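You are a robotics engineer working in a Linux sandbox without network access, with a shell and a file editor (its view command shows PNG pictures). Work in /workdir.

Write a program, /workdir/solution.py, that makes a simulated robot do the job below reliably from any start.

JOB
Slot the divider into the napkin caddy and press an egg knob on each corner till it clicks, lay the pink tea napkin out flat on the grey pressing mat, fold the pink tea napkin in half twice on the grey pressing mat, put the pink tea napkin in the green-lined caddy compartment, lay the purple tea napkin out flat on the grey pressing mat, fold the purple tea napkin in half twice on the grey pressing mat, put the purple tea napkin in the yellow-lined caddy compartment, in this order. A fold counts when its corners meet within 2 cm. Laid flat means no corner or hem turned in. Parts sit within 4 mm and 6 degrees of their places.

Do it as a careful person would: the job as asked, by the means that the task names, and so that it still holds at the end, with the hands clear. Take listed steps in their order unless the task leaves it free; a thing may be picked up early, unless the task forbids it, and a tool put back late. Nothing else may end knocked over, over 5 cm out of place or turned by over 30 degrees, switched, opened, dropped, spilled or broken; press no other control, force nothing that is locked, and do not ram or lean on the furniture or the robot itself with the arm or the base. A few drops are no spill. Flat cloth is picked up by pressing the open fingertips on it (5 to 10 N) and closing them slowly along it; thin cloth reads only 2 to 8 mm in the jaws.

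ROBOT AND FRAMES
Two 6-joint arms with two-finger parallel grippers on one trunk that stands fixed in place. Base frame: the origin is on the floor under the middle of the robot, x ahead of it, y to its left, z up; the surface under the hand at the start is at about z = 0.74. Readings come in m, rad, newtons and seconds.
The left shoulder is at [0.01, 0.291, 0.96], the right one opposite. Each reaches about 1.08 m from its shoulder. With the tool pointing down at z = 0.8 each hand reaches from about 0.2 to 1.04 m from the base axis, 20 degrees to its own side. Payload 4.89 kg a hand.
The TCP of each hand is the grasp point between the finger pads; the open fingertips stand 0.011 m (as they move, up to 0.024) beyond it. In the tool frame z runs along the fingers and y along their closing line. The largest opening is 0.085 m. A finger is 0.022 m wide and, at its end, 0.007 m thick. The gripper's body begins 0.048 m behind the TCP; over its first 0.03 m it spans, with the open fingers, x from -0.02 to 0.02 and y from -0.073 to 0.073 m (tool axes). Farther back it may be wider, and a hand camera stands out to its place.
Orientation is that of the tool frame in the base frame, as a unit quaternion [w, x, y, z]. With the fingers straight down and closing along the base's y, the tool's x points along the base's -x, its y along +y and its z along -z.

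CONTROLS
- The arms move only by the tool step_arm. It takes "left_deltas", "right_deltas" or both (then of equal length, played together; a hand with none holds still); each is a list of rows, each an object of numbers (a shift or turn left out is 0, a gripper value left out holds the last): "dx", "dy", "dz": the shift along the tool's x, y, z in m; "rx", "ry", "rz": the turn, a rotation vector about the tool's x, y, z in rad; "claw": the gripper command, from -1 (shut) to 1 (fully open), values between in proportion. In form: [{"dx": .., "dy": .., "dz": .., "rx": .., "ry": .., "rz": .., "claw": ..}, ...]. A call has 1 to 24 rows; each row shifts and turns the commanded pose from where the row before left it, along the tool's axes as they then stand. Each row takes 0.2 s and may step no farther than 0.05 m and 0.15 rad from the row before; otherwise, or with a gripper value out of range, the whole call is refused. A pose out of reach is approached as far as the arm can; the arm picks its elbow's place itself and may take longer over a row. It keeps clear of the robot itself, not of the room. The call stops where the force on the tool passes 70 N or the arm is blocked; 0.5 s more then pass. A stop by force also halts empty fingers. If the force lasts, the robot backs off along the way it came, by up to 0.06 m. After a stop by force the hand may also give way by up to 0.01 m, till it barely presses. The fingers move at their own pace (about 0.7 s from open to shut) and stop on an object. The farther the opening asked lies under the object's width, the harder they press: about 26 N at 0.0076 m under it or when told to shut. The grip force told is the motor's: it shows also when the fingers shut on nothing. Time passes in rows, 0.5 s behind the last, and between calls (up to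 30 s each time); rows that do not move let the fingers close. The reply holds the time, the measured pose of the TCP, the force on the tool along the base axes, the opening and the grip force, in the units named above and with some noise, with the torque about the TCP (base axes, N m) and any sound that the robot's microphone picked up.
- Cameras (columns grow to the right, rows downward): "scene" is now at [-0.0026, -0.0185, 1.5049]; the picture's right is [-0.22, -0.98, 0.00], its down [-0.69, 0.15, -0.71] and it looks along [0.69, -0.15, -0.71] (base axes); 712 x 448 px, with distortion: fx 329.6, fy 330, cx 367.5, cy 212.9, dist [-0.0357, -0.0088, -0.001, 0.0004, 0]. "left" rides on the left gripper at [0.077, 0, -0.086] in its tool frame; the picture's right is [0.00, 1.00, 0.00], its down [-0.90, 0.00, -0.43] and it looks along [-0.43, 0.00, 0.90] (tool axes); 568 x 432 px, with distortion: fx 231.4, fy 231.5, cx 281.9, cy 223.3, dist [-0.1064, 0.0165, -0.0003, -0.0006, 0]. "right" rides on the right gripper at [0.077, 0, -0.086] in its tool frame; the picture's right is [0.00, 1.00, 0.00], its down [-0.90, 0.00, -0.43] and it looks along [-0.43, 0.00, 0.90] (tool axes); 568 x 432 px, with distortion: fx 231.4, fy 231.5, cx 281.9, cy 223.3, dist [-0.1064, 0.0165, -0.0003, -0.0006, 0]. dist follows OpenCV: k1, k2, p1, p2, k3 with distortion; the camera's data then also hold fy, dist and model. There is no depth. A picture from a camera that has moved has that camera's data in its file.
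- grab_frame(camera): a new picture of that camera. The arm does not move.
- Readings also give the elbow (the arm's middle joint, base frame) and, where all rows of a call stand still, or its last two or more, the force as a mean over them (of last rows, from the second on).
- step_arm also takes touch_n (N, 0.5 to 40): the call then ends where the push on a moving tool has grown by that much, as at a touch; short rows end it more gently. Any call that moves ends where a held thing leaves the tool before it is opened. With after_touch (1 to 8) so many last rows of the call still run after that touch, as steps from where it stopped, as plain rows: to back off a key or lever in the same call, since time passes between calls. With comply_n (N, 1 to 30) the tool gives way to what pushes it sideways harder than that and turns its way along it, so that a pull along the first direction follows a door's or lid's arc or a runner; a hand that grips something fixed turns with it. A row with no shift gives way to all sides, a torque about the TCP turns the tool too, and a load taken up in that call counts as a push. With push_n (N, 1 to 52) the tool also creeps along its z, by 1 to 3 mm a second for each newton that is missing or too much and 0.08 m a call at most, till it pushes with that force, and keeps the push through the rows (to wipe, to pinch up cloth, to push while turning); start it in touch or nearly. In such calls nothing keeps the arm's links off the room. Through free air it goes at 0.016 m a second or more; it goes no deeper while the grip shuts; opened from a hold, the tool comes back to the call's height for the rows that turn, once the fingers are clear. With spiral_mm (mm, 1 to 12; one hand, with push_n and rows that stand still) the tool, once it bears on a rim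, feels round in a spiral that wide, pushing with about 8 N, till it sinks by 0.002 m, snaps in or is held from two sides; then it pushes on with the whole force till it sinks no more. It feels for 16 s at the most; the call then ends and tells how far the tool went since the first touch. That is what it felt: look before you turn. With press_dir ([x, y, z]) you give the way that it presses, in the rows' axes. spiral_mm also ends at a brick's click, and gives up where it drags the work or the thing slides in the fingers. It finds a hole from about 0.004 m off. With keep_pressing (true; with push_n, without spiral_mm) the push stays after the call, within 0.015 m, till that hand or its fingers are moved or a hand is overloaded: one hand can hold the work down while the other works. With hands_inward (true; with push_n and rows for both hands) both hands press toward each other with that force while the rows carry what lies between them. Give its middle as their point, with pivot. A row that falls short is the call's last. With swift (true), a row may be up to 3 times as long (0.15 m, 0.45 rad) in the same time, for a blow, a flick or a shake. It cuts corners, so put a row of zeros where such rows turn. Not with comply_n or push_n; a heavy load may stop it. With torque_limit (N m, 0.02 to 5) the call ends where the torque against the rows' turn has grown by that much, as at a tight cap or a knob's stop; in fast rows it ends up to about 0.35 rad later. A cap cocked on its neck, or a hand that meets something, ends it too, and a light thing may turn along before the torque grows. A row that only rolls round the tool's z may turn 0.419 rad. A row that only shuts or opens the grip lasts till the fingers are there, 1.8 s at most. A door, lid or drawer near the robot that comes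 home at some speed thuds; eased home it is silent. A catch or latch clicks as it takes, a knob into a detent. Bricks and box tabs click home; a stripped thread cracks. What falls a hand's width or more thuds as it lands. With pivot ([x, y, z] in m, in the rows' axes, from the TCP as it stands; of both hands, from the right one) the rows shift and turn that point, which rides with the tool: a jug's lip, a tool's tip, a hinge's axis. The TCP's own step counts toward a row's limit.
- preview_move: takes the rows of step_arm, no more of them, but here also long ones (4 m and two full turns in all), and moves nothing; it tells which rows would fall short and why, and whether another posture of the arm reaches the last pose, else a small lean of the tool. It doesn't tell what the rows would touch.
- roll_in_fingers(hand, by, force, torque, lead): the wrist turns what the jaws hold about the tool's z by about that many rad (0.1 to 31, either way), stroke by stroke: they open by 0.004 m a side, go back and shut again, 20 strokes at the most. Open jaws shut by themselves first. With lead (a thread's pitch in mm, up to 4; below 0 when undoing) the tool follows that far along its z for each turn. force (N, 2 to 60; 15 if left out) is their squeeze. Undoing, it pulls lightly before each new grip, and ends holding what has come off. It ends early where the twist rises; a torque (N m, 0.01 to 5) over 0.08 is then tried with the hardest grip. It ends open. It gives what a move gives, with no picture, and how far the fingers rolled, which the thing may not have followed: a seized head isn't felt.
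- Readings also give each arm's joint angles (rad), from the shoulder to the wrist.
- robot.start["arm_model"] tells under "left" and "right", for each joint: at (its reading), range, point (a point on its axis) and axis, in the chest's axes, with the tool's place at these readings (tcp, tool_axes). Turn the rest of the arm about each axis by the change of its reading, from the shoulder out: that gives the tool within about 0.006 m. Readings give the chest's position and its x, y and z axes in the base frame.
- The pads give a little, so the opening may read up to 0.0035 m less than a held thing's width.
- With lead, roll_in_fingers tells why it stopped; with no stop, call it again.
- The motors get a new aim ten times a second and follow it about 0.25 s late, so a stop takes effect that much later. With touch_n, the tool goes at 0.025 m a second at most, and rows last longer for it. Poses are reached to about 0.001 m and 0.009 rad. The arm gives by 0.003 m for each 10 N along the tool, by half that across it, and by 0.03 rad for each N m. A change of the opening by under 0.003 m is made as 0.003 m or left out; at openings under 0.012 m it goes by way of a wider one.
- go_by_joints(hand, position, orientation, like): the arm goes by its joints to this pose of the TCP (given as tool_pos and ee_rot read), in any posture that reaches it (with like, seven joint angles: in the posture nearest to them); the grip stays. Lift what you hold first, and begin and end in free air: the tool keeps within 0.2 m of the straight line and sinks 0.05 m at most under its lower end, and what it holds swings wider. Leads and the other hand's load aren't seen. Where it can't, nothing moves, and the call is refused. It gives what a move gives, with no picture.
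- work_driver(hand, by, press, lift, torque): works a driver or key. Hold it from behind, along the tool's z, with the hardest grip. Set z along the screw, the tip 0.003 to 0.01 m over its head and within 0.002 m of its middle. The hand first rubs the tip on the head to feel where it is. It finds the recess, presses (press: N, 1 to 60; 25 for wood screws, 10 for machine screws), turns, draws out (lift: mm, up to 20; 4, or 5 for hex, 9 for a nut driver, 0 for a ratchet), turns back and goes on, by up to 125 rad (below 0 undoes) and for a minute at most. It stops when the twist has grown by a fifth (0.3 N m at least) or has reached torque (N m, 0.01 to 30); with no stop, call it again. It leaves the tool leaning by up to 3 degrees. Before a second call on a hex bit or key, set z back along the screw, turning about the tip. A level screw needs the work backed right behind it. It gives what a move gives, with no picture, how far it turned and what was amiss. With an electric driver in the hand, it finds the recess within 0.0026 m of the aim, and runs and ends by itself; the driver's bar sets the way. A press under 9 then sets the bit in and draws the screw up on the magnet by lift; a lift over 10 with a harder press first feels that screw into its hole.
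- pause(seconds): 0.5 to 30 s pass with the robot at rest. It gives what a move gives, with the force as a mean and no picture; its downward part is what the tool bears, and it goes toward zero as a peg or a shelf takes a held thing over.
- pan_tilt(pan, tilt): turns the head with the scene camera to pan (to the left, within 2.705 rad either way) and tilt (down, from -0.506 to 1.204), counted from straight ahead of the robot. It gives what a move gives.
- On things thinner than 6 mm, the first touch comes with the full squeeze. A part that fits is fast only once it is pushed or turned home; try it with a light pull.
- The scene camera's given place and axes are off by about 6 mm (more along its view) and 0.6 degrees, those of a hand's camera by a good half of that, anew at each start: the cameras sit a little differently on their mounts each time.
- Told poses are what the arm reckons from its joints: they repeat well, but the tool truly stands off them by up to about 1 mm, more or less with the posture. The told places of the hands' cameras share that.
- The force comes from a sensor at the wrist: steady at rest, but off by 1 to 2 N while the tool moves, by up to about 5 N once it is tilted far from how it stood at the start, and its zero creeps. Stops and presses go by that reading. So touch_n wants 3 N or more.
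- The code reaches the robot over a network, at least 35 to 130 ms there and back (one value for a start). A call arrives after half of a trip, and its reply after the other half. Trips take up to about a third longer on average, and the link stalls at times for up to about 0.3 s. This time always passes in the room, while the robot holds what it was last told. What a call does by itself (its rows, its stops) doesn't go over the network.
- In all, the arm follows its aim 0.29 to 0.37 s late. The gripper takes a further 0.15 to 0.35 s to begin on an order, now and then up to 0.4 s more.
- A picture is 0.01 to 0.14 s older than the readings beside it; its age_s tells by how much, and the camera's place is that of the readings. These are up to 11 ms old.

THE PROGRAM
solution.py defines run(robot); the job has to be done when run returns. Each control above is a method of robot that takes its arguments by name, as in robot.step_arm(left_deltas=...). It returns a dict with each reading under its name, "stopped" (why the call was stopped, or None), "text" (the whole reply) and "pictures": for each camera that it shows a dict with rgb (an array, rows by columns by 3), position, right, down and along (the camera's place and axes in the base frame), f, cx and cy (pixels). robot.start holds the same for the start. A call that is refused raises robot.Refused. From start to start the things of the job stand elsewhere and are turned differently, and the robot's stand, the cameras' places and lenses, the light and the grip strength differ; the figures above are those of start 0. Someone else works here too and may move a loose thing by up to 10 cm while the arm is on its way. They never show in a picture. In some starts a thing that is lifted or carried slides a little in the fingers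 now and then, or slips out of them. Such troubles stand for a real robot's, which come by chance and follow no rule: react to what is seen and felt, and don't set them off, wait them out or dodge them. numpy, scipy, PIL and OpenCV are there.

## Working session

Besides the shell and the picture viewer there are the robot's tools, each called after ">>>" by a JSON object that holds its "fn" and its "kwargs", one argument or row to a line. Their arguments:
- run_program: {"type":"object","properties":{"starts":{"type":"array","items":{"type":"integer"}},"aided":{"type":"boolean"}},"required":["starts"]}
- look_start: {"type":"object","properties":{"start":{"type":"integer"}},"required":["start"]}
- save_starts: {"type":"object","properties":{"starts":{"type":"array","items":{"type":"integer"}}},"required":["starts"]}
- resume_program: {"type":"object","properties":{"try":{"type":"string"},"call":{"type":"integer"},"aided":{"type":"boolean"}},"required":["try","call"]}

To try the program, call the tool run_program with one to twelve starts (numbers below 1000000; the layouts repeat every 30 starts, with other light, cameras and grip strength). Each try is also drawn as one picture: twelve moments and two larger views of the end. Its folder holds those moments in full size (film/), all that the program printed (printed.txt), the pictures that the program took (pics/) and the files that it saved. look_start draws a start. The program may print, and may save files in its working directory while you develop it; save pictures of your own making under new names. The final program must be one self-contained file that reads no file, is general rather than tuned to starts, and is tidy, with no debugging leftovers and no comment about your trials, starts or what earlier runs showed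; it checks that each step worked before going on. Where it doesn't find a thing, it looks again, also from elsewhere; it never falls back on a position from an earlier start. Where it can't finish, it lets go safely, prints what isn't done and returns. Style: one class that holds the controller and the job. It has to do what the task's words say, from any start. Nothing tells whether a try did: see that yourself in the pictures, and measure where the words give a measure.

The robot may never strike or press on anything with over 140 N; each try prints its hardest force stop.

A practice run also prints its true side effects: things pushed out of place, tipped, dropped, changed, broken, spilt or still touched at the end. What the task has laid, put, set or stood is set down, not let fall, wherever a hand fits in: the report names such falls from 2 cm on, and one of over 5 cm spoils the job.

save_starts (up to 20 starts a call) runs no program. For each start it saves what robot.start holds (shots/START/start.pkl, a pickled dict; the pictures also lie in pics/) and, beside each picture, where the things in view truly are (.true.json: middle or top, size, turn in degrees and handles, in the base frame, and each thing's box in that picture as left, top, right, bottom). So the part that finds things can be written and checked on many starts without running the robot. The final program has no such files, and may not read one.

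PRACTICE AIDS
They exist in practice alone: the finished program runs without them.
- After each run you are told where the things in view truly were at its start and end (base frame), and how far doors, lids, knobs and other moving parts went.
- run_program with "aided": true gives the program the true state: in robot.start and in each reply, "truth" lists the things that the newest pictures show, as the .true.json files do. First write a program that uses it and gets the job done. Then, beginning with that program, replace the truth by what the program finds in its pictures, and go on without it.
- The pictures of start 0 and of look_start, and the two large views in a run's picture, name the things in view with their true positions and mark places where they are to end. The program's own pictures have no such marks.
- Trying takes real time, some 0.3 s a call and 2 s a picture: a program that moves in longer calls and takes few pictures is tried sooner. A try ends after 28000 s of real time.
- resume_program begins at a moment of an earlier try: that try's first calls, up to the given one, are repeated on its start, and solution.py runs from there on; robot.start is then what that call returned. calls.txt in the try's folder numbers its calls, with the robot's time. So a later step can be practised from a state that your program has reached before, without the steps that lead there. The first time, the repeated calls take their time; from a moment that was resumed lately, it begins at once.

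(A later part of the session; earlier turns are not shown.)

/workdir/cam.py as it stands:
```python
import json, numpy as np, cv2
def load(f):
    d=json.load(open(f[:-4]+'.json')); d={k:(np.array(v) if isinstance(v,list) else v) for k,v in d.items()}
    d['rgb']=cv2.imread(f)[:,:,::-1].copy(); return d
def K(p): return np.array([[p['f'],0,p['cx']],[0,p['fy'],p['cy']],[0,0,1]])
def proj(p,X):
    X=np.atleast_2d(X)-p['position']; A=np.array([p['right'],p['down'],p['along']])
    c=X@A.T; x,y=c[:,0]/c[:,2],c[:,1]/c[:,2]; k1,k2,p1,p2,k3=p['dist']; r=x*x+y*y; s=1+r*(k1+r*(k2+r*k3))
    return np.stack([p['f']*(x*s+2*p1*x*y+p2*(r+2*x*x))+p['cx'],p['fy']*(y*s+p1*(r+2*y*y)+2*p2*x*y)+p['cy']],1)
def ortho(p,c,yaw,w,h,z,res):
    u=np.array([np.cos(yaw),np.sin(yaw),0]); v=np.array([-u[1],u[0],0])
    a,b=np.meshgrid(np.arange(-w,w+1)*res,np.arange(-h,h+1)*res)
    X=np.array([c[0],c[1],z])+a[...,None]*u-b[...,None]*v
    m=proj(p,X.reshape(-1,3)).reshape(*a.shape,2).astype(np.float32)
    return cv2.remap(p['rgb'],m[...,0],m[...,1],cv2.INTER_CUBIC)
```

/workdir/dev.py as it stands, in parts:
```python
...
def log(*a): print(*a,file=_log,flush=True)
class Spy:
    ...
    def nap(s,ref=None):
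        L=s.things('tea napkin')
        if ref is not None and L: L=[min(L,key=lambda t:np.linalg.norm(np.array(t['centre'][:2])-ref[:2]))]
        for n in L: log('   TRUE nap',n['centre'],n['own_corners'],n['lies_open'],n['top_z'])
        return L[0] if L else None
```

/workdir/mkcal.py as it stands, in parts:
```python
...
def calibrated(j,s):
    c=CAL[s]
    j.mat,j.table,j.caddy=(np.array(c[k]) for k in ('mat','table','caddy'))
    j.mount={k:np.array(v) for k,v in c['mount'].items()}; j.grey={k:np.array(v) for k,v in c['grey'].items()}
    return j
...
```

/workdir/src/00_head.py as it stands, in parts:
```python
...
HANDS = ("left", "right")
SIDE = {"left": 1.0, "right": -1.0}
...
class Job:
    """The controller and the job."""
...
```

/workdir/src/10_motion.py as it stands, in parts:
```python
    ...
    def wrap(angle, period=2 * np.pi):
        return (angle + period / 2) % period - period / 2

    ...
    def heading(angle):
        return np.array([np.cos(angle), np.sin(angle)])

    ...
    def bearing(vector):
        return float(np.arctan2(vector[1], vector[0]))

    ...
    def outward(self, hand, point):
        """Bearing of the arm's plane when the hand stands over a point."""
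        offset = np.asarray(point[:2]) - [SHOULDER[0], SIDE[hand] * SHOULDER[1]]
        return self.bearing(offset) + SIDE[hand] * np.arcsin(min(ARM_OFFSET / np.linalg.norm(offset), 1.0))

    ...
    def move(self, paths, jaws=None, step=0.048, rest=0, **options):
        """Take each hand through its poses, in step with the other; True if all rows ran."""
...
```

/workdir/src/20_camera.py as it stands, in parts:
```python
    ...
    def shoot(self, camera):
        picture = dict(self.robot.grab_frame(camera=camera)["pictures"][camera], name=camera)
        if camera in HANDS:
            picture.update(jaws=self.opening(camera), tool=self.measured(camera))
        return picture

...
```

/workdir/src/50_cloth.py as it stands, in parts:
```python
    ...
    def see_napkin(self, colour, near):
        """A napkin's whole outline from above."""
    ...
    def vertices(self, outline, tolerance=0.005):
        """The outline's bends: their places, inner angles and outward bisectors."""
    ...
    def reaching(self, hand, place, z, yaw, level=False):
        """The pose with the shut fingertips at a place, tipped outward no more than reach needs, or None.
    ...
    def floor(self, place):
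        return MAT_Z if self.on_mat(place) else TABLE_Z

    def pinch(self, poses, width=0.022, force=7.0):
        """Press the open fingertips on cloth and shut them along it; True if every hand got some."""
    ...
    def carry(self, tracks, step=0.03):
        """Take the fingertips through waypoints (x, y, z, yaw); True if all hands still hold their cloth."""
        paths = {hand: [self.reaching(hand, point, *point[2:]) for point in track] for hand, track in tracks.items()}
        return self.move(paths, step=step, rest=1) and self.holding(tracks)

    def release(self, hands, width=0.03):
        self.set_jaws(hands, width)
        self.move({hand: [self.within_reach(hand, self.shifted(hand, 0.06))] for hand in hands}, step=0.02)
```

```bash
cd /workdir && cat src/40_assembly.py; cat dev.py build.sh e5.py e6.py mkcal.py
```

```text
    # ------------------------------------------------------------- divider

    def spot_divider(self, picture, near):
        """Rough frame and half width of the brown board nearest to a place in a picture, or None."""
        view = self.table_view(picture, DIVIDER_Z, 0.002)
        brown = self.coloured(view, "brown") & self.inside(view, self.table, -0.015)
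        boxes = [self.box(view["xy"][patch]) for patch in self.blobs(view, brown, 0.001, 0.005)]
        boards = [(np.array([*centre, bearing]), half[1]) for centre, half, bearing in boxes
                  if 0.6 < half[0] / DIVIDER_HALF < 1.3 and half[1] < 0.04]
        return min(boards, key=lambda board: np.linalg.norm(board[0][:2] - near[:2]), default=None)

    def locate_divider(self):
        """The standing divider's frame, from above."""
        edges = self.rectangle(np.zeros(2), (DIVIDER_HALF, DIVIDER_THICK / 2), DIVIDER_Z, DIVIDER_Z, (-1, 1, 0))
        for picture in self.views_of_table():
            found = self.spot_divider(picture, self.mat)
            for _ in range(0 if found is None else 3):
                guess = found[0]
                self.park(["left"])
                picture = self.look("right", guess, 0.24, self.wrap(guess[2] + np.pi / 2, np.pi))
                found = self.spot_divider(picture, guess)
                if found is None:
                    break
                if np.linalg.norm(found[0][:2] - guess[:2]) < 0.015:
                    if found[1] > 0.018:
                        raise self.Stuck("the divider lies on its side")
                    slid = [np.append(self.placed(found[0], [shift, 0]), found[0][2]) for shift in (0, 0.015, -0.015)]
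                    frame, marks = max((self.fit([picture], start, edges, (0.012, 0.008)) for start in slid),
                                       key=lambda fitted: fitted[1])
                    return frame if marks > 70 else found[0]
        raise self.Stuck("the divider was not found")

    def feel_top(self, frame):
        """The height of the divider's arch, by a touch with the shut fingertips."""
        over = self.posed(frame, DIVIDER_TOP + 0.04 + TIP, self.wrap(frame[2] + np.pi / 2, np.pi))
        self.travel({"right": over}, jaws=0.0, clearance=0.86)
        self.move({"right": [self.shifted("right", -0.07)]}, touch_n=4.0)
        top = self.height("right") - TIP
        self.move({"right": [over]})
        return top

    def divider_in_slots(self, picture):
        view = self.overhead(picture, self.caddy, 0.11, DIVIDER_Z + SLOT_RISE, 0.001)
        strip = self.placed(self.caddy, [[0.01, 0.09], [-0.01, 0.09], [-0.01, -0.09], [0.01, -0.09]])
        return self.coloured(view, "brown")[self.inside(view, strip)].mean() > 0.15

    def slot_divider(self):
        seat, home = DIVIDER_TOP + SLOT_RISE, False
        for _ in range(6):
            if self.divider_in_slots(self.locate_caddy()):
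                divider = self.caddy + [0, 0, np.pi / 2]
                top = seat if home else self.feel_top(divider)
                if abs(top - seat) < 0.003:
                    return
            else:
                divider = self.locate_divider()
                top = DIVIDER_TOP if self.on_mat(divider) else self.feel_top(divider)
            log('divider', divider, top, 'caddy', self.caddy)
            home = top > DIVIDER_Z and self.carry_divider(divider, top)
        raise self.Stuck("the divider does not sit in its slots")

    def carry_divider(self, divider, top):
        """Take the divider by its arch and push it into the slots; True if it went all the way down."""
        seat = DIVIDER_TOP + SLOT_RISE
        yaw = self.wrap(divider[2] - np.pi / 2, np.pi) + np.pi / 2
        grasp = self.posed(divider, top, yaw)
        self.travel({"right": self.raised(grasp, 0.04)}, jaws=0.032, clearance=0.86)
        self.arrive("right", grasp)
        self.set_jaws(["right"], 0.0)
        over = self.posed(self.caddy, seat + 0.028, yaw + self.wrap(self.caddy[2] + np.pi / 2 - yaw, np.pi))
        home = False
        for aside in (0.0, 0.002, -0.002):
            over[:2] = self.caddy[:2] + aside * self.heading(self.caddy[2])
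            held = abs(self.opening("right") - DIVIDER_THICK) < 0.004
            if home or not held or not self.travel({"right": over}, clearance=seat + 0.038):
                break
            self.arrive("right", over)
            self.move({"right": [self.shifted("right", -0.034)]}, touch_n=5.0)
            self.press_down("right", 8.0, rest=4)
            if self.height("right") > seat + 0.015:
                self.press_down("right", 12.0, spiral_mm=4)
            if self.height("right") > seat + 0.003:
                twists = np.outer([1, 2, 1, 0, -1, -2, -1, 0], [0, 0, 0, 0.02, 0, 0])
                self.move({"right": self.pose["right"] + twists}, push_n=12.0)
            self.press_down("right", 15.0)
            home = self.height("right") < seat + 0.002
            self.resync("right")
        self.let_go("right", 0.032)
        return home

    def let_go(self, hand, width, lift=0.05):
        """Ease off any push, open and rise."""
        self.resync(hand)
        self.set_jaws([hand], width)
        self.move({hand: [self.within_reach(hand, self.shifted(hand, lift))]}, rest=1)

    # ---------------------------------------------------------------- eggs

    def pegs(self):
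        return self.placed(self.caddy, [[a * PEG[0], b * PEG[1]] for a in (1, -1) for b in (1, -1)])

    def spot_eggs(self, picture, z=EGG_Z):
        """Rough places of all egg knobs in a picture."""
        view = self.table_view(picture, z, 0.002)
        blueness = (view["rgb"] @ [-1, 0, 1]).astype(np.float32)
        standout = cv2.morphologyEx(blueness, cv2.MORPH_TOPHAT, np.ones((21, 21), np.uint8))
        blue = self.coloured(view, "blue") & (standout > 25) & self.inside(view, self.table, -0.005)
        return [view["xy"][patch].mean(axis=0) for patch in self.blobs(view, blue, 1.5e-4, 0.006)
                if patch.sum() * view["cell"] ** 2 < 2e-3 and np.median(view["chroma"][patch][:, 0]) < -0.04]

    def egg_outline(self, picture, near, z):
        outline = self.round_outline(picture, np.asarray(near[:2]), z, (0.006, 0.024), (-1, 0, 1))
        return outline if outline and 0.010 < outline[1][1] < 0.0145 else None

    def near_peg(self, picture, egg):
        """Whether an egg seen at that place on the table's level would be on a peg at a peg's level."""
        raised = self.on_plane(picture, self.project(picture, np.append(egg, EGG_Z)), EGG_Z + EGG_RISE)
        return np.linalg.norm(self.pegs() - raised, axis=1).min() < 0.008

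    def locate_egg(self):
        """A loose egg's outline from straight above: the one farthest from the robot."""
        def pictures():
            yield self.look("right", self.mat, 0.32, self.outward("right", self.mat))
            yield from self.views_of_table()

        for picture in pictures():
            eggs = [egg for egg in self.spot_eggs(picture) if not self.near_peg(picture, egg)]
            for egg in sorted(eggs, key=lambda egg: egg[0]):
                for _ in range(2):
                    self.park(["left"])
                    close = self.look("right", egg, 0.17, self.outward("right", egg))
                    seen = [other for other in self.spot_eggs(close) if not self.near_peg(close, other)]
                    nearest = min(seen, key=lambda other: np.linalg.norm(other - egg), default=None)
                    outline = None if nearest is None else self.egg_outline(close, nearest, EGG_Z)
                    if outline is None:
                        break
                    if np.linalg.norm(outline[0] - egg) < 0.015:
                        return outline
                    egg = outline[0]
        raise self.Stuck("no loose egg knob was found")

    def egg_pose(self, centre, z, yaw, lean):
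        """The hand's pose with an egg's middle at that place."""
        return self.posed(centre - EGG_HOLD * np.tan(lean) * self.heading(yaw), z + EGG_HOLD, yaw, lean)

    def peg_attitude(self, *places):
        """Yaw (from outward) and the least lean with which the hand can work at all these places."""
        for swing, lean in [(0.0, lean) for lean in (0.0, 0.1, 0.2, 0.3, 0.4)] + \
                           [(2.88, -lean) for lean in np.arange(0.4, 0.95, 0.05)]:
            if all(self.reachable("right", self.egg_pose(place, z, self.outward("right", place) + swing, lean))
                   for place in places for z in (EGG_Z, EGG_Z + EGG_RISE + 0.015)):
                return swing, lean
        raise self.Stuck("a corner of the caddy is out of reach")

    def held_egg(self, picture):
        """The middle of the held egg in a picture of the right hand, in pixels."""
        position, rotation = picture["tool"]
        column, row = np.round(self.project(picture, position + rotation.apply([0, 0, EGG_HOLD]))).astype(int)
        red, green, blue = np.moveaxis(np.log(cv2.GaussianBlur(picture["rgb"], (0, 0), 1.5) + 4.0), -1, 0)
        teal = (np.minimum(green, blue) - red > 0.1)[row - 45:row + 45, column - 32:column + 32]
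        return np.argwhere(teal).mean(axis=0) if teal.any() else np.zeros(2)

    def sight_peg(self, index, swing):
        """Measure a peg's place from above; with the picture."""
        for _ in range(3):
            peg = self.pegs()[index]
            picture = self.look("right", peg, 0.18, self.outward("right", peg) + swing)
            outline = self.round_outline(picture, peg, PEG_Z, (0.001, 0.007), (1, -0.5, -0.8))
            if outline and np.linalg.norm(outline[0] - peg) < 0.004 and 0.002 < outline[1][1] < 0.0045:
                return outline[0], picture
            self.locate_caddy()
        return self.pegs()[index], picture

    def holds_egg(self):
        return 0.018 < self.opening("right") < 0.034

    def fit_egg(self, index):
        """Fetch an egg and press it on a peg; True if it clicked."""
        centre, half, bearing = self.locate_egg()
        swing, lean = self.peg_attitude(centre, self.pegs()[index])
        grasp = self.egg_pose(centre, EGG_Z, self.outward("right", centre) + swing, lean)
        self.travel({"right": self.raised(grasp, 0.04)}, jaws=0.046, clearance=0.84)
        self.arrive("right", grasp)
        grip = self.measured("right")[1].inv().apply(np.append(centre, EGG_Z) - self.measured("right")[0]) * [1, 0, 1]
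        self.set_jaws(["right"], 0.0)
        if not self.holds_egg():
            self.let_go("right", 0.046)
            return False
        taken = self.held_egg(self.shoot("right"))
        peg, picture = self.sight_peg(index, swing)
        log('egg', centre, half, 'grip', grip, 'taken', taken, 'carried', self.held_egg(picture), 'peg', peg, peg - self.pegs()[index], swing, lean)
        if self.holds_egg() and np.linalg.norm(self.held_egg(picture) - taken) > 4:
            self.travel({"right": self.raised(grasp, 0.02)}, clearance=0.84)
            self.move({"right": [self.shifted("right", -0.022)]}, touch_n=3.0)
            self.let_go("right", 0.046)
            return False
        pose = self.posed(peg, EGG_Z + EGG_RISE + 0.012, self.outward("right", peg) + swing, lean)
        pose[:3] -= self.rotation(*pose[3:]).apply(grip)
        if not (self.holds_egg() and self.travel({"right": pose}, clearance=0.84)):
            return False
        self.arrive("right", pose)
        self.heard.clear()
        self.move({"right": [self.shifted("right", -0.016)]}, touch_n=4.0)
        self.press_down("right", 7.0)
        on_top = self.height("right") > pose[2] - 0.008
        self.press_down("right", 28.0, **({"spiral_mm": 4} if on_top else {}))
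        self.let_go("right", 0.046, 0.04)
        for _ in range(2):
            if "snap" not in self.heard and self.egg_on_peg(peg):
                self.thumb(peg, pose[3], lean)
        return "snap" in self.heard

    def press_down(self, hand, force, rest=2, **options):
        down = self.aim[hand][1].inv().apply([0, 0, -1.0])
        self.move({hand: [self.pose[hand]]}, rest=rest, push_n=force, press_dir=down.tolist(), **options)

    def egg_on_peg(self, peg):
        outline = self.egg_outline(self.shoot("right"), peg, EGG_Z + EGG_RISE)
        return outline is not None and np.linalg.norm(outline[0] - peg) < 0.006

    def thumb(self, peg, yaw, lean):
        """Press a seated egg home from above with the shut fingertips."""
        touch = np.array([-0.009 * np.sign(lean) * (abs(lean) > 0.05), 0, TIP])
        top = np.append(peg, EGG_Z + EGG_RISE + 0.016 + 0.014) - self.rotation(yaw, lean).apply(touch)
        self.set_jaws(["right"], 0.0)
        self.arrive("right", [*top, yaw, lean, 0.0])
        self.move({"right": [self.shifted("right", -0.02)]}, touch_n=4.0)
        self.press_down("right", 32.0, rest=6)
        self.move({"right": [self.within_reach("right", self.shifted("right", 0.05))]}, rest=1)
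        self.set_jaws(["right"], 0.046)

    def fit_eggs(self):
        for index in range(4):
            for _ in range(5):
                if self.fit_egg(index):
                    break
                self.locate_caddy()
            else:
                raise self.Stuck("an egg knob did not click on")


import time
np.set_printoptions(precision=4, suppress=True, linewidth=170)
_log=open('log.txt','w')
def log(*a): print(*a,file=_log,flush=True)
class Spy:
    def __init__(s, robot):
        s.r=robot; s.start=robot.start; s.Refused=robot.Refused; s.truth=robot.start.get('truth'); s.t0=time.time(); s.quiet=False
        if 'left_tool_pos' not in s.start: s.start=robot.pause(seconds=0.5)
    def __getattr__(s, n):
        f=getattr(s.r,n)
        def g(**k):
            L=f(**k)
            if n=='grab_frame': s.truth=L.get('truth')
            if n=='step_arm' and not s.quiet:
                used=[h for h in HANDS if h+'_deltas' in k]
                extra=[l.replace('the force on the tool changed by as much as was asked','TOUCH').split('; the commanded')[0][:120] for l in L['text'].split('\n') if not l.startswith(('left_','right_','chest','head','clock','left joints allow','right joints allow'))]
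                log('  . t=%.1f/%.0f n%d'%(L['clock'],time.time()-s.t0,len(k[used[0]+'_deltas'])),*['%s %.4f %.4f %.4f f%+.1f%+.1f%+.1f o%.1f g%.0f'%(h[0],*L[h+'_tool_pos'],*L[h+'_ft_force'],1000*L[h+'_opening'],L[h+'_gripper_force']) for h in used],{a:b for a,b in k.items() if 'deltas' not in a} or '',extra or '')
            return L
        return g
    def things(s,n): return [t for t in (s.truth or []) if t['name']==n]
    def nap(s,ref=None):
        L=s.things('tea napkin')
        if ref is not None and L: L=[min(L,key=lambda t:np.linalg.norm(np.array(t['centre'][:2])-ref[:2]))]
        for n in L: log('   TRUE nap',n['centre'],n['own_corners'],n['lies_open'],n['top_z'])
        return L[0] if L else None
#!/bin/bash
# build.sh            -> final program ; build.sh exp.py -> dev program
cd /workdir
if [ -z "$1" ]; then cat src/*.py > solution.py; else cat $(ls src/*.py | grep -v 99_run) dev.py cal.py "$@" > solution.py; fi
python3 -m py_compile solution.py
def show(j,r,near):
    o=j.see_napkin('pink',near); r.nap(o.mean(0))
    P,A,B=j.vertices(o); log(np.column_stack([P,np.degrees(A),np.degrees(B)]).round(3)[A<2.4], 'area',cv2.contourArea(o.astype(np.float32))/.09); return o,P,A,B
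def run(robot):
    r=Spy(robot); j=calibrated(Job(r),7)
    picks={'right':(np.array([.795,-.228]),np.radians(-65)),'left':(np.array([.573,-.047]),np.radians(-184.75))}
    pl={h:p-0.024*j.heading(b) for h,(p,b) in picks.items()}
    turn=j.wrap(np.pi/2-j.bearing(pl['left']-pl['right']))
    yaw={h:j.outward(h,pl[h])+j.wrap(picks[h][1]-j.outward(h,pl[h]),np.pi) for h in HANDS}
    ok=j.pinch({h:j.reaching(h,pl[h],j.floor(pl[h]),yaw[h],True) for h in HANDS}); log('pinch',ok,yaw,turn)
    d=0.22; m=j.mat
    j.carry({h:[[*pl[h],0.90,yaw[h]],[m[0]-0.1,m[1]+SIDE[h]*d/2,1.07,yaw[h]+turn]] for h in HANDS},0.04)
    for w in (0.25,0.258,0.264,0.27,0.276,0.282):
        j.move({h:[j.reaching(h,[m[0]-0.1,m[1]+SIDE[h]*w/2],1.07,yaw[h]+turn)] for h in HANDS},rest=3)
        if j.reading['right_ft_force'][1]-j.reading['left_ft_force'][1]>6: break
    j.shoot('scene')
    j.carry({h:[[m[0]-0.22,m[1]+SIDE[h]*w/2,1.05,yaw[h]+turn],[m[0]+0.133,m[1]+SIDE[h]*w/2,0.752,yaw[h]+turn]] for h in HANDS})
    j.release(HANDS); show(j,r,m[:2])
def corners(j,r,h):
    j.shoot(h); n=min(r.things('tea napkin'),key=lambda t:np.linalg.norm(np.array(t['centre'][:2])-j.mat[:2])); return np.array(n['own_corners'])
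def trial(j,r,h,edge,normal,w,gap,roll,f,n=4,lift=0.04):
    r.quiet=True
    place=np.array(edge)+(gap-w/2)*j.heading(normal); out=j.outward(h,place); yaw=out+j.wrap(normal+np.pi/2-out,np.pi)
    sg=np.sign(j.across(j.heading(yaw))@j.heading(normal))
    pose=j.posed(place,MAT_Z,yaw,0,-sg*roll); pose[:3]-=j.rotation(*pose[3:]).apply([0,0,TIP])
    j.travel({h:j.raised(pose,0.03)},w,0.80); j.move({h:[j.raised(pose,0.004)]},step=0.015)
    st={h:[j.pose[h]]}; j.move(st,rest=1,push_n=f); z0=j.height(h); t0=j.reading['clock']; m=j.reading[h+'_moment']; j.shoot(h)
    j.move(st,np.linspace(w,0,n+1)[1:],rest=n-1,push_n=f); t1=j.reading['clock']; o1=j.opening(h); z1=j.height(h); fz=j.reading[h+'_ft_force'][2]
    j.move({h:[j.raised(pose,lift)]},step=0.02); o2=j.opening(h); C=corners(j,r,h)
    log('w%.0f roll %.2f f%.0f: z %.4f->%.4f fz %.0f dt %.1f open %.1f -> %.1f'%(w*1000,roll,f,z0,z1,fz,t1-t0,o1*1000,o2*1000),'moment',m,'corner z',C[:,2])
    j.move({h:[j.raised(pose,0.004)]},step=0.02); j.release([h],max(w,0.03)); C=corners(j,r,h); log('    after',C[[1,3]].ravel()); return C
def run(robot):
    r=Spy(robot); j=calibrated(Job(r),7); j.park(['right'])
    a=np.array([.573,-.051]); 
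    trial(j,r,'left',a+0.03*j.heading(np.radians(-47)),np.radians(-137),0.044,0.008,0.04,7)
    trial(j,r,'left',a+0.03*j.heading(np.radians(50)),np.radians(140),0.044,0.008,0.08,7)
    trial(j,r,'left',a+0.12*j.heading(np.radians(-45)),np.radians(-135),0.044,0.008,0.0,7)
    trial(j,r,'left',a+0.11*j.heading(np.radians(50)),np.radians(140),0.044,0.008,0.16,7)
    trial(j,r,'left',a+0.18*j.heading(np.radians(-42)),np.radians(-128),0.044,0.008,0.06,14)
# mkcal.py -> cal.py : calibrations of assembly runs, for resumed experiments
from off import *
import sys, re, os
out={}
if os.path.exists('cal.py'): exec(open('cal.py').read()); out=CAL
for d in sys.argv[1:]:
    s=int(d.split('start')[1]); P=pics(d)[3:]; j=Job(R0(s)); j.spot_table_and_mat(P[0]); j.calibrate(P[:7])
    fr,m=j.fit([P[11]],j.spot_caddy(P[11]),j.caddy_edges(),(0.025,0.01,0.005))
    out[s]=dict(mat=j.mat.tolist(),table=j.table.tolist(),caddy=fr.tolist(),mount={k:v.tolist() for k,v in j.mount.items()},grey={k:v.tolist() for k,v in j.grey.items()}); print(s,j.mat,fr,m,j.table.round(2).tolist())
open('cal.py','w').write('CAL='+repr(out)+'''
def calibrated(j,s):
    c=CAL[s]
    j.mat,j.table,j.caddy=(np.array(c[k]) for k in ('mat','table','caddy'))
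    j.mount={k:np.array(v) for k,v in c['mount'].items()}; j.grey={k:np.array(v) for k,v in c['grey'].items()}
    return j
''')
```

```bash
cd /workdir && ls runs | tail -30; ls shots/0 shots/0/pics; cat truth.py off.py mont.py fake.py; python3 -c "
import json
t=json.load(open('shots/0/pics/000_scene.true.json'));print(json.dumps(t)[:5000])"
```

```text
003_start2
004_start2
005_start2
006_start2
007_start2
008_start2
009_start2
010_start2
011_start0
011_start13
011_start17
011_start28
011_start4
011_start5
012_start0
012_start13
012_start2
013_start0
013_start13
013_start2
013_start28
014_start13
014_start28
014_start7
015_start7
016_start7
017_start7
018_start7
019_start7
020_start7
shots/0:
pics
start.pkl

shots/0/pics:
000_left.json
000_left.png
000_left.true.json
000_right.json
000_right.png
000_right.true.json
000_scene.json
000_scene.png
000_scene.true.json
import json, numpy as np
def things(s):
    th={}
    for c in ['scene','left','right']:
        for t in json.load(open(f'/workdir/shots/{s%30}/pics/000_{c}.true.json'))['things']:
            th[(t['name'],tuple(t.get('centre',t.get('top'))))]=t
    return lambda n:[t for (m,c),t in sorted(th.items()) if m==n]
import glob, pickle, importlib.util, numpy as np, cv2, time
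import cam
from truth import things
np.set_printoptions(precision=4, suppress=True, linewidth=170)
src=''.join(open(f).read() for f in sorted(glob.glob('/workdir/src/*.py')))
exec(compile(src,'job','exec'))
class R0:
    def __init__(s,n): s.start=pickle.load(open(f'/workdir/shots/{n%30}/start.pkl','rb'))
def pic(f,jaws=0.085):
    p=dict(cam.load(f),name=f.split('_')[-1][:-4],jaws=jaws)
    if p['name']!='scene':
        import os,re
        st=R0(int(re.search(r'start(\d+)',f).group(1))).start if False else None
        p0=cam.load(os.path.dirname(f)+'/000_'+p['name']+'.png')
        A=np.array([p['right'],p['down'],p['along']]).T
        n=np.array([[0,1,0],[-0.9004,0,-0.435],[-0.435,0,0.9004]]).T
        R=Rotation.from_matrix(A@n.T); p['tool']=(p['position']-R.apply(HAND_CAMERA),R)
    return p
def pics(d): return [pic(f) for f in sorted(glob.glob(d+'/pics/*.png'),key=lambda f:int(f.split('/')[-1].split('_')[0]))]
def show(view,path=None):
    im=np.clip(view['rgb'],0,255).astype(np.uint8)[:,:,::-1].copy(); im[~view['seen']]//=3; return im
log=print
import sys, cv2, numpy as np
# usage: mont.py out cols scale files...
out, cols, sc = sys.argv[1], int(sys.argv[2]), float(sys.argv[3])
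ims=[]
for f in sys.argv[4:]:
    crop=None
    if ':' in f:
        f,c=f.split(':'); crop=[int(x) for x in c.split(',')]
    im=cv2.imread(f)
    if crop: im=im[crop[1]:crop[3],crop[0]:crop[2]]
    im=cv2.resize(im,None,fx=sc,fy=sc,interpolation=cv2.INTER_CUBIC if sc>1 else cv2.INTER_AREA)
    cv2.putText(im,f.split('/')[-1][:-4],(4,14),0,0.5,(0,255,255),1)
    ims.append(im)
H=max(i.shape[0] for i in ims); W=max(i.shape[1] for i in ims)
rows=(len(ims)+cols-1)//cols
M=np.zeros((H*rows,W*cols,3),np.uint8)
for k,i in enumerate(ims):
    M[k//cols*H:k//cols*H+i.shape[0],k%cols*W:k%cols*W+i.shape[1]]=i
cv2.imwrite(out,M)
# dry run of solution.py against an ideal arm that always returns the start pictures (catches typos)
import sys, pickle, runpy, numpy as np, os
from scipy.spatial.transform import Rotation
class Fake:
    class Refused(Exception): pass
    def __init__(s,n):
        s.start=pickle.load(open(f'/workdir/shots/{n}/start.pkl','rb')); s.L=dict(s.start); s.L['stopped']=None; s.L['text']=''
    def step_arm(s,**k):
        for h in ('left','right'):
            for row in k.get(h+'_deltas',[]):
                w,x,y,z=s.L[h+'_ee_rot']; R=Rotation.from_quat([x,y,z,w]); d=[row[a] for a in ('dx','dy','dz')]; t=[row[a] for a in ('rx','ry','rz')]
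                assert np.linalg.norm(d)<=0.05 and np.linalg.norm(t)<=0.15,(d,t)
                s.L[h+'_tool_pos']=(s.L[h+'_tool_pos']+R.apply(d)).tolist(); q=(R*Rotation.from_rotvec(t)).as_quat(); s.L[h+'_ee_rot']=[q[3],*q[:3]]
                if 'claw' in row: s.L[h+'_opening']=max((row['claw']+1)/2*.085,0.002)
        return dict(s.L)
    def pause(s,**k): return dict(s.L)
    pan_tilt=pause
    def grab_frame(s,camera): return dict(pictures={camera:s.start['pictures']['scene']})
os.chdir('/tmp'); runpy.run_path('/workdir/solution.py')['run'](Fake(int(sys.argv[1])))
{"time_s": 0.0, "things": [{"name": "napkin caddy", "centre": [0.802, -0.688, 0.76], "size": [0.196, 0.412, 0.04], "yaw": 112.0, "tilt": 0, "foot_top_z": [0.74, 0.78], "box": [440, 137, 568, 224]}, {"name": "caddy divider", "centre": [0.772, -0.32, 0.771], "size": [0.196, 0.01, 0.052], "yaw": -90.0, "tilt": 0, "foot_top_z": [0.745, 0.797], "box": [375, 185, 433, 204]}, {"name": "egg knob", "centre": [0.674, -0.368, 0.76], "size": [0.025, 0.024, 0.031], "yaw": -83.0, "tilt": 0, "foot_top_z": [0.745, 0.776], "box": [424, 209, 432, 219]}, {"name": "egg knob", "centre": [0.857, -0.403, 0.76], "size": [0.025, 0.024, 0.031], "yaw": -33.0, "tilt": 0, "foot_top_z": [0.745, 0.776], "box": [416, 172, 423, 181]}, {"name": "egg knob", "centre": [0.615, -0.31, 0.76], "size": [0.025, 0.024, 0.031], "yaw": 168.0, "tilt": 0, "foot_top_z": [0.745, 0.776], "box": [412, 225, 421, 236]}, {"name": "egg knob", "centre": [0.827, -0.196, 0.76], "size": [0.025, 0.024, 0.031], "yaw": -70.0, "tilt": 0, "foot_top_z": [0.745, 0.776], "box": [362, 185, 368, 195]}, {"name": "tea napkin", "centre": [0.609, 0.068, 0.763], "corners": [[0.644, 0.151, 0.741], [0.544, 0.09, 0.759], [0.604, -0.032, 0.742], [0.65, -0.004, 0.751]], "top_z": 0.807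, "own_corners": [[0.644, 0.151, 0.741], [0.631, 0.048, 0.741], [0.604, -0.032, 0.742], [0.643, 0.07, 0.794]], "lies_open": 0.17, "box": [263, 234, 326, 274]}, {"name": "grey pressing mat", "top": [0.703, -0.308, 0.745], "size": [0.38, 0.38], "yaw": -90.0}, {"name": "green-lined caddy compartment", "top": [0.892, -0.652, 0.748], "size": [0.18, 0.18], "yaw": 112.0}, {"name": "tea napkin", "centre": [0.905, 0.035, 0.754], "corners": [[0.802, 0.122, 0.749], [0.829, 0.036, 0.742], [0.999, -0.071, 0.748], [1.006, 0.062, 0.741]], "top_z": 0.792, "own_corners": [[0.802, 0.122, 0.749], [0.829, 0.036, 0.742], [1.003, -0.017, 0.741], [0.987, 0.09, 0.741]], "lies_open": 0.31, "box": [271, 164, 323, 212]}, {"name": "yellow-lined caddy compartment", "top": [0.713, -0.723, 0.748], "size": [0.18, 0.18], "yaw": 112.0}]}
```

View /workdir/start0/pics/000_scene.png

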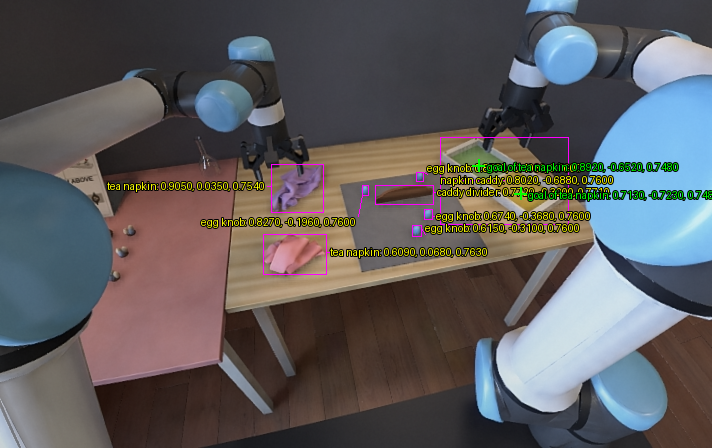

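```bash
cd /workdir
cat > e7.py <<'E'
def show(j,r,near,colour='pink'):
    o=j.see_napkin(colour,near); r.nap(o.mean(0))
    P,A,B=j.vertices(o); log(np.column_stack([P,np.degrees(A),np.degrees(B)]).round(3)[A<2.7], 'area',cv2.contourArea(o.astype(np.float32))/.09); return o,P,A,B
def run(robot):
    r=Spy(robot); j=calibrated(Job(r),7)
    picks={'right':(np.array([.798,-.233]),np.radians(-65)),'left':(np.array([.573,-.051]),np.radians(-178))}
    pl={h:p-0.03*j.heading(b) for h,(p,b) in picks.items()}
    line=j.bearing(pl['left']-pl['right']); turn=j.wrap(np.pi/2-line)
    yaw={h:j.outward(h,pl[h])+j.wrap(picks[h][1]-j.outward(h,pl[h]),np.pi) for h in HANDS}
    end={h:yaw[h]+turn+(-SIDE[h]*np.pi/4-j.wrap(picks[h][1]-line-(np.pi if h=='right' else 0))) for h in HANDS}
    ok=j.pinch({h:j.reaching(h,pl[h],j.floor(pl[h]),yaw[h],True) for h in HANDS},0.035); log('pinch',ok,yaw,turn,end)
    d=0.21; m=j.mat
    j.carry({h:[[*pl[h],0.90,yaw[h]],[m[0]-0.15,m[1]+SIDE[h]*d/2,1.09,end[h]]] for h in HANDS},0.04)
    j.shoot('scene')
    for w in (0.235,0.245,0.252,0.258,0.264,0.27,0.276,0.282):
        j.move({h:[j.reaching(h,[m[0]-0.15,m[1]+SIDE[h]*w/2],1.09,end[h])] for h in HANDS},rest=3)
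        if j.reading['right_ft_force'][1]-j.reading['left_ft_force'][1]>6: break
    j.shoot('scene'); j.shoot('left'); j.shoot('right'); r.nap(m)
    j.carry({h:[[m[0]-0.22,m[1]+SIDE[h]*w/2,1.05,end[h]],[m[0]+0.128,m[1]+SIDE[h]*w/2,0.752,end[h]]] for h in HANDS})
    j.shoot('scene'); j.shoot('left'); j.shoot('right'); r.nap(m)
    j.release(HANDS,0.05); j.shoot('left'); j.shoot('right'); show(j,r,m[:2])
E
./build.sh e7.py && python3 fake.py 7 2>&1 | tail -3; cat /tmp/log.txt | head -8
```

```text
  . t=0.0/0 n12 l 0.6030 -0.0500 0.7995 f+0.0+0.0+0.0 o35.0 g0 r 0.7853 -0.2058 0.7995 f+0.0+0.0+0.0 o35.0 g0  ['']
  . t=0.0/0 n2 l 0.6030 -0.0500 0.7725 f+0.0+0.0+0.0 o35.0 g0 r 0.7853 -0.2058 0.7725 f+0.0+0.0+0.0 o35.0 g0  ['']
  . t=0.0/0 n2 l 0.6030 -0.0500 0.7725 f+0.0+0.0+0.0 o35.0 g0 r 0.7853 -0.2058 0.7725 f+0.0+0.0+0.0 o35.0 g0 {'push_n': 7.0} ['']
  . t=0.0/0 n3 l 0.6030 -0.0500 0.7725 f+0.0+0.0+0.0 o2.0 g0 r 0.7853 -0.2058 0.7725 f+0.0+0.0+0.0 o2.0 g0 {'push_n': 7.0} ['']
  . t=0.0/0 n1 l 0.6030 -0.0500 0.7815 f+0.0+0.0+0.0 o2.0 g0 r 0.7853 -0.2058 0.7815 f+0.0+0.0+0.0 o2.0 g0  ['']
pinch True {'left': np.float64(0.03490658503988675), 'right': np.float64(-1.1344640137963142)} -0.8635420055336089 {'left': np.float64(-2.3561944901923453), 'right': np.float64(-0.7853981633974487)}
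  . t=0.0/0 n23 l 0.5030 0.0476 1.1145 f+0.0+0.0+0.0 o2.0 g0 r 0.5030 -0.1624 1.1145 f+0.0+0.0+0.0 o2.0 g0  ['']
  . t=0.0/0 n4 l 0.5030 0.0601 1.1145 f+0.0+0.0+0.0 o2.0 g0 r 0.5030 -0.1749 1.1145 f+0.0+0.0+0.0 o2.0 g0  ['']
```

>>> {"fn": "resume_program", "kwargs": {
  "try": "017_start7",
  "call": 160,
  "aided": true
}}

```text
start 7: the program ran to its end; ended at 300 s after 22 calls; force stops 0; side effects: none; picture: runs/021_start7/film.png
truly, at the start (base frame, m): napkin caddy middle [0.704, -0.407, 0.76], turned 103.0 degrees; caddy divider middle [0.697, -0.124, 0.771], turned -79.0 degrees; egg knob middle [0.781, -0.016, 0.76], turned -84.0 degrees; egg knob middle [0.523, 0.014, 0.76], turned 85.0 degrees; egg knob middle [0.519, -0.042, 0.76], turned 164.0 degrees; egg knob middle [0.612, -0.158, 0.76], turned -159.0 degrees; tea napkin middle [0.534, 0.286, 0.762], its own corners [[0.551, 0.381, 0.741], [0.557, 0.276, 0.74], [0.502, 0.181, 0.741], [0.556, 0.292, 0.795]], 18% lying open; grey pressing mat top [0.653, -0.058, 0.745], turned -90.0 degrees; green-lined caddy compartment top [0.798, -0.385, 0.748], turned 103.0 degrees; tea napkin middle [0.823, 0.264, 0.755], its own corners [[0.704, 0.305, 0.751], [0.734, 0.247, 0.747], [0.946, 0.23, 0.741], [0.855, 0.38, 0.744]], 30% lying open; yellow-lined caddy compartment top [0.611, -0.429, 0.748], turned 103.0 degrees
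truly, at the end (base frame, m): napkin caddy middle [0.705, -0.407, 0.76], turned 103.0 degrees; caddy divider middle [0.705, -0.408, 0.778], turned -77.0 degrees; egg knob middle [0.915, -0.444, 0.788], turned 43.0 degrees; egg knob middle [0.876, -0.281, 0.788], turned 142.0 degrees; egg knob middle [0.495, -0.37, 0.788], turned 170.0 degrees; tea napkin middle [0.674, -0.055, 0.749], its own corners [[0.778, -0.198, 0.756], [0.539, -0.201, 0.751], [0.53, 0.094, 0.747], [0.806, 0.081, 0.758]], 87% lying open; grey pressing mat top [0.653, -0.058, 0.745], turned -90.0 degrees; green-lined caddy compartment top [0.798, -0.385, 0.748], turned 103.0 degrees; tea napkin middle [0.823, 0.264, 0.755], its own corners [[0.704, 0.305, 0.751], [0.734, 0.247, 0.747], [0.946, 0.23, 0.741], [0.855, 0.38, 0.744]], 30% lying open; yellow-lined caddy compartment top [0.611, -0.429, 0.748], turned 103.0 degrees
```

```bash
cd /workdir && cut -c1-200 runs/021_start7/log.txt; ls runs/021_start7/pics | tail -12; python3 mont.py tmp/m.png 3 0.9 $(ls runs/021_start7/pics/*.png | sort -V | tail -10 | tail -9)
```

```text
  . t=267.3/4 n17 l 0.6019 -0.0506 0.8008 f+0.0-0.2+0.6 o34.7 g0 r 0.7855 -0.2054 0.7988 f-0.4-1.2+0.2 o34.7 g0  
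  . t=268.4/5 n2 l 0.6021 -0.0503 0.7728 f+0.4+0.0+0.6 o34.7 g0 r 0.7859 -0.2053 0.7723 f+0.1-0.2+0.9 o34.7 g0  
  . t=269.5/7 n2 l 0.6025 -0.0503 0.7701 f-0.6+0.4+5.3 o34.7 g0 r 0.7862 -0.2053 0.7685 f-0.3-0.2+5.3 o34.7 g0 {'push_n': 7.0} 
  . t=276.4/28 n3 l 0.6027 -0.0507 0.7710 f-0.5-0.1+6.9 o2.1 g5 r 0.7855 -0.2048 0.7697 f-1.3-1.3+7.5 o2.1 g30 {'push_n': 7.0} 
  . t=277.3/30 n1 l 0.6031 -0.0509 0.7760 f+0.9-0.8-0.3 o2.1 g4 r 0.7854 -0.2046 0.7755 f-0.2-0.2+0.1 o2.1 g30  
pinch True {'left': np.float64(0.03490658503988675), 'right': np.float64(-1.1344640137963142)} -0.8635420055336089 {'left': np.float64(-2.3561944901923453), 'right': np.float64(-0.7853981633974487)}
  . t=282.6/47 n23 l 0.5023 0.0478 1.1160 f+0.8+0.0-0.3 o2.1 g5 r 0.5021 -0.1632 1.1138 f+0.0-0.7-0.6 o2.1 g30  
  . t=284.1/52 n4 l 0.5019 0.0593 1.1158 f+0.0-3.6+0.1 o2.1 g5 r 0.5020 -0.1749 1.1142 f+0.3+2.9+0.0 o2.1 g29  
   TRUE nap [0.503, -0.059, 0.975] [[0.514, -0.187, 1.107], [0.442, -0.153, 0.856], [0.531, 0.071, 0.82], [0.519, 0.079, 1.107]] 0.11 1.111
  . t=288.9/72 n20 l 0.7805 0.0610 0.7792 f-0.4-1.4+2.8 o2.1 g5 r 0.7819 -0.1751 0.7779 f-0.3+0.4+0.5 o2.1 g30  
   TRUE nap [0.672, -0.054, 0.749] [[0.793, -0.187, 0.771], [0.54, -0.199, 0.756], [0.53, 0.094, 0.747], [0.792, 0.083, 0.755]] 0.79 0.774
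  . t=290.8/79 n1 l 0.7807 0.0610 0.7778 f-0.1+0.0+0.4 o50.0 g0 r 0.7818 -0.1750 0.7779 f-0.2-0.2+0.5 o50.0 g0  
  . t=292.1/82 n3 l 0.7806 0.0611 0.8378 f+0.3+0.0-0.3 o50.0 g0 r 0.7817 -0.1753 0.8379 f-0.2-0.5-0.5 o50.0 g0  
  . t=297.3/88 n22 l 0.4576 0.5595 1.0819 f+0.4-0.9-0.1 o50.0 g0  
  . t=300.4/91 n12 r 0.7133 -0.0360 1.0708 f-0.3-0.1-0.5 o85.1 g0  
   TRUE nap [0.674, -0.055, 0.749] [[0.778, -0.198, 0.756], [0.539, -0.201, 0.751], [0.53, 0.094, 0.747], [0.806, 0.081, 0.758]] 0.87 0.77
[[   0.538   -0.204   87.773 -131.958]
 [   0.784   -0.198   79.097  -82.059]
 [   0.8     -0.172  153.561  -18.388]
 [   0.818    0.027  147.357   11.153]
 [   0.809    0.083   84.686   40.305]
 [   0.528    0.093   86.033 -225.055]] area 0.8953055448534117
211_scene.json
211_scene.png
212_left.json
212_left.png
213_right.json
213_right.png
216_left.json
216_left.png
217_right.json
217_right.png
220_right.json
220_right.png
```

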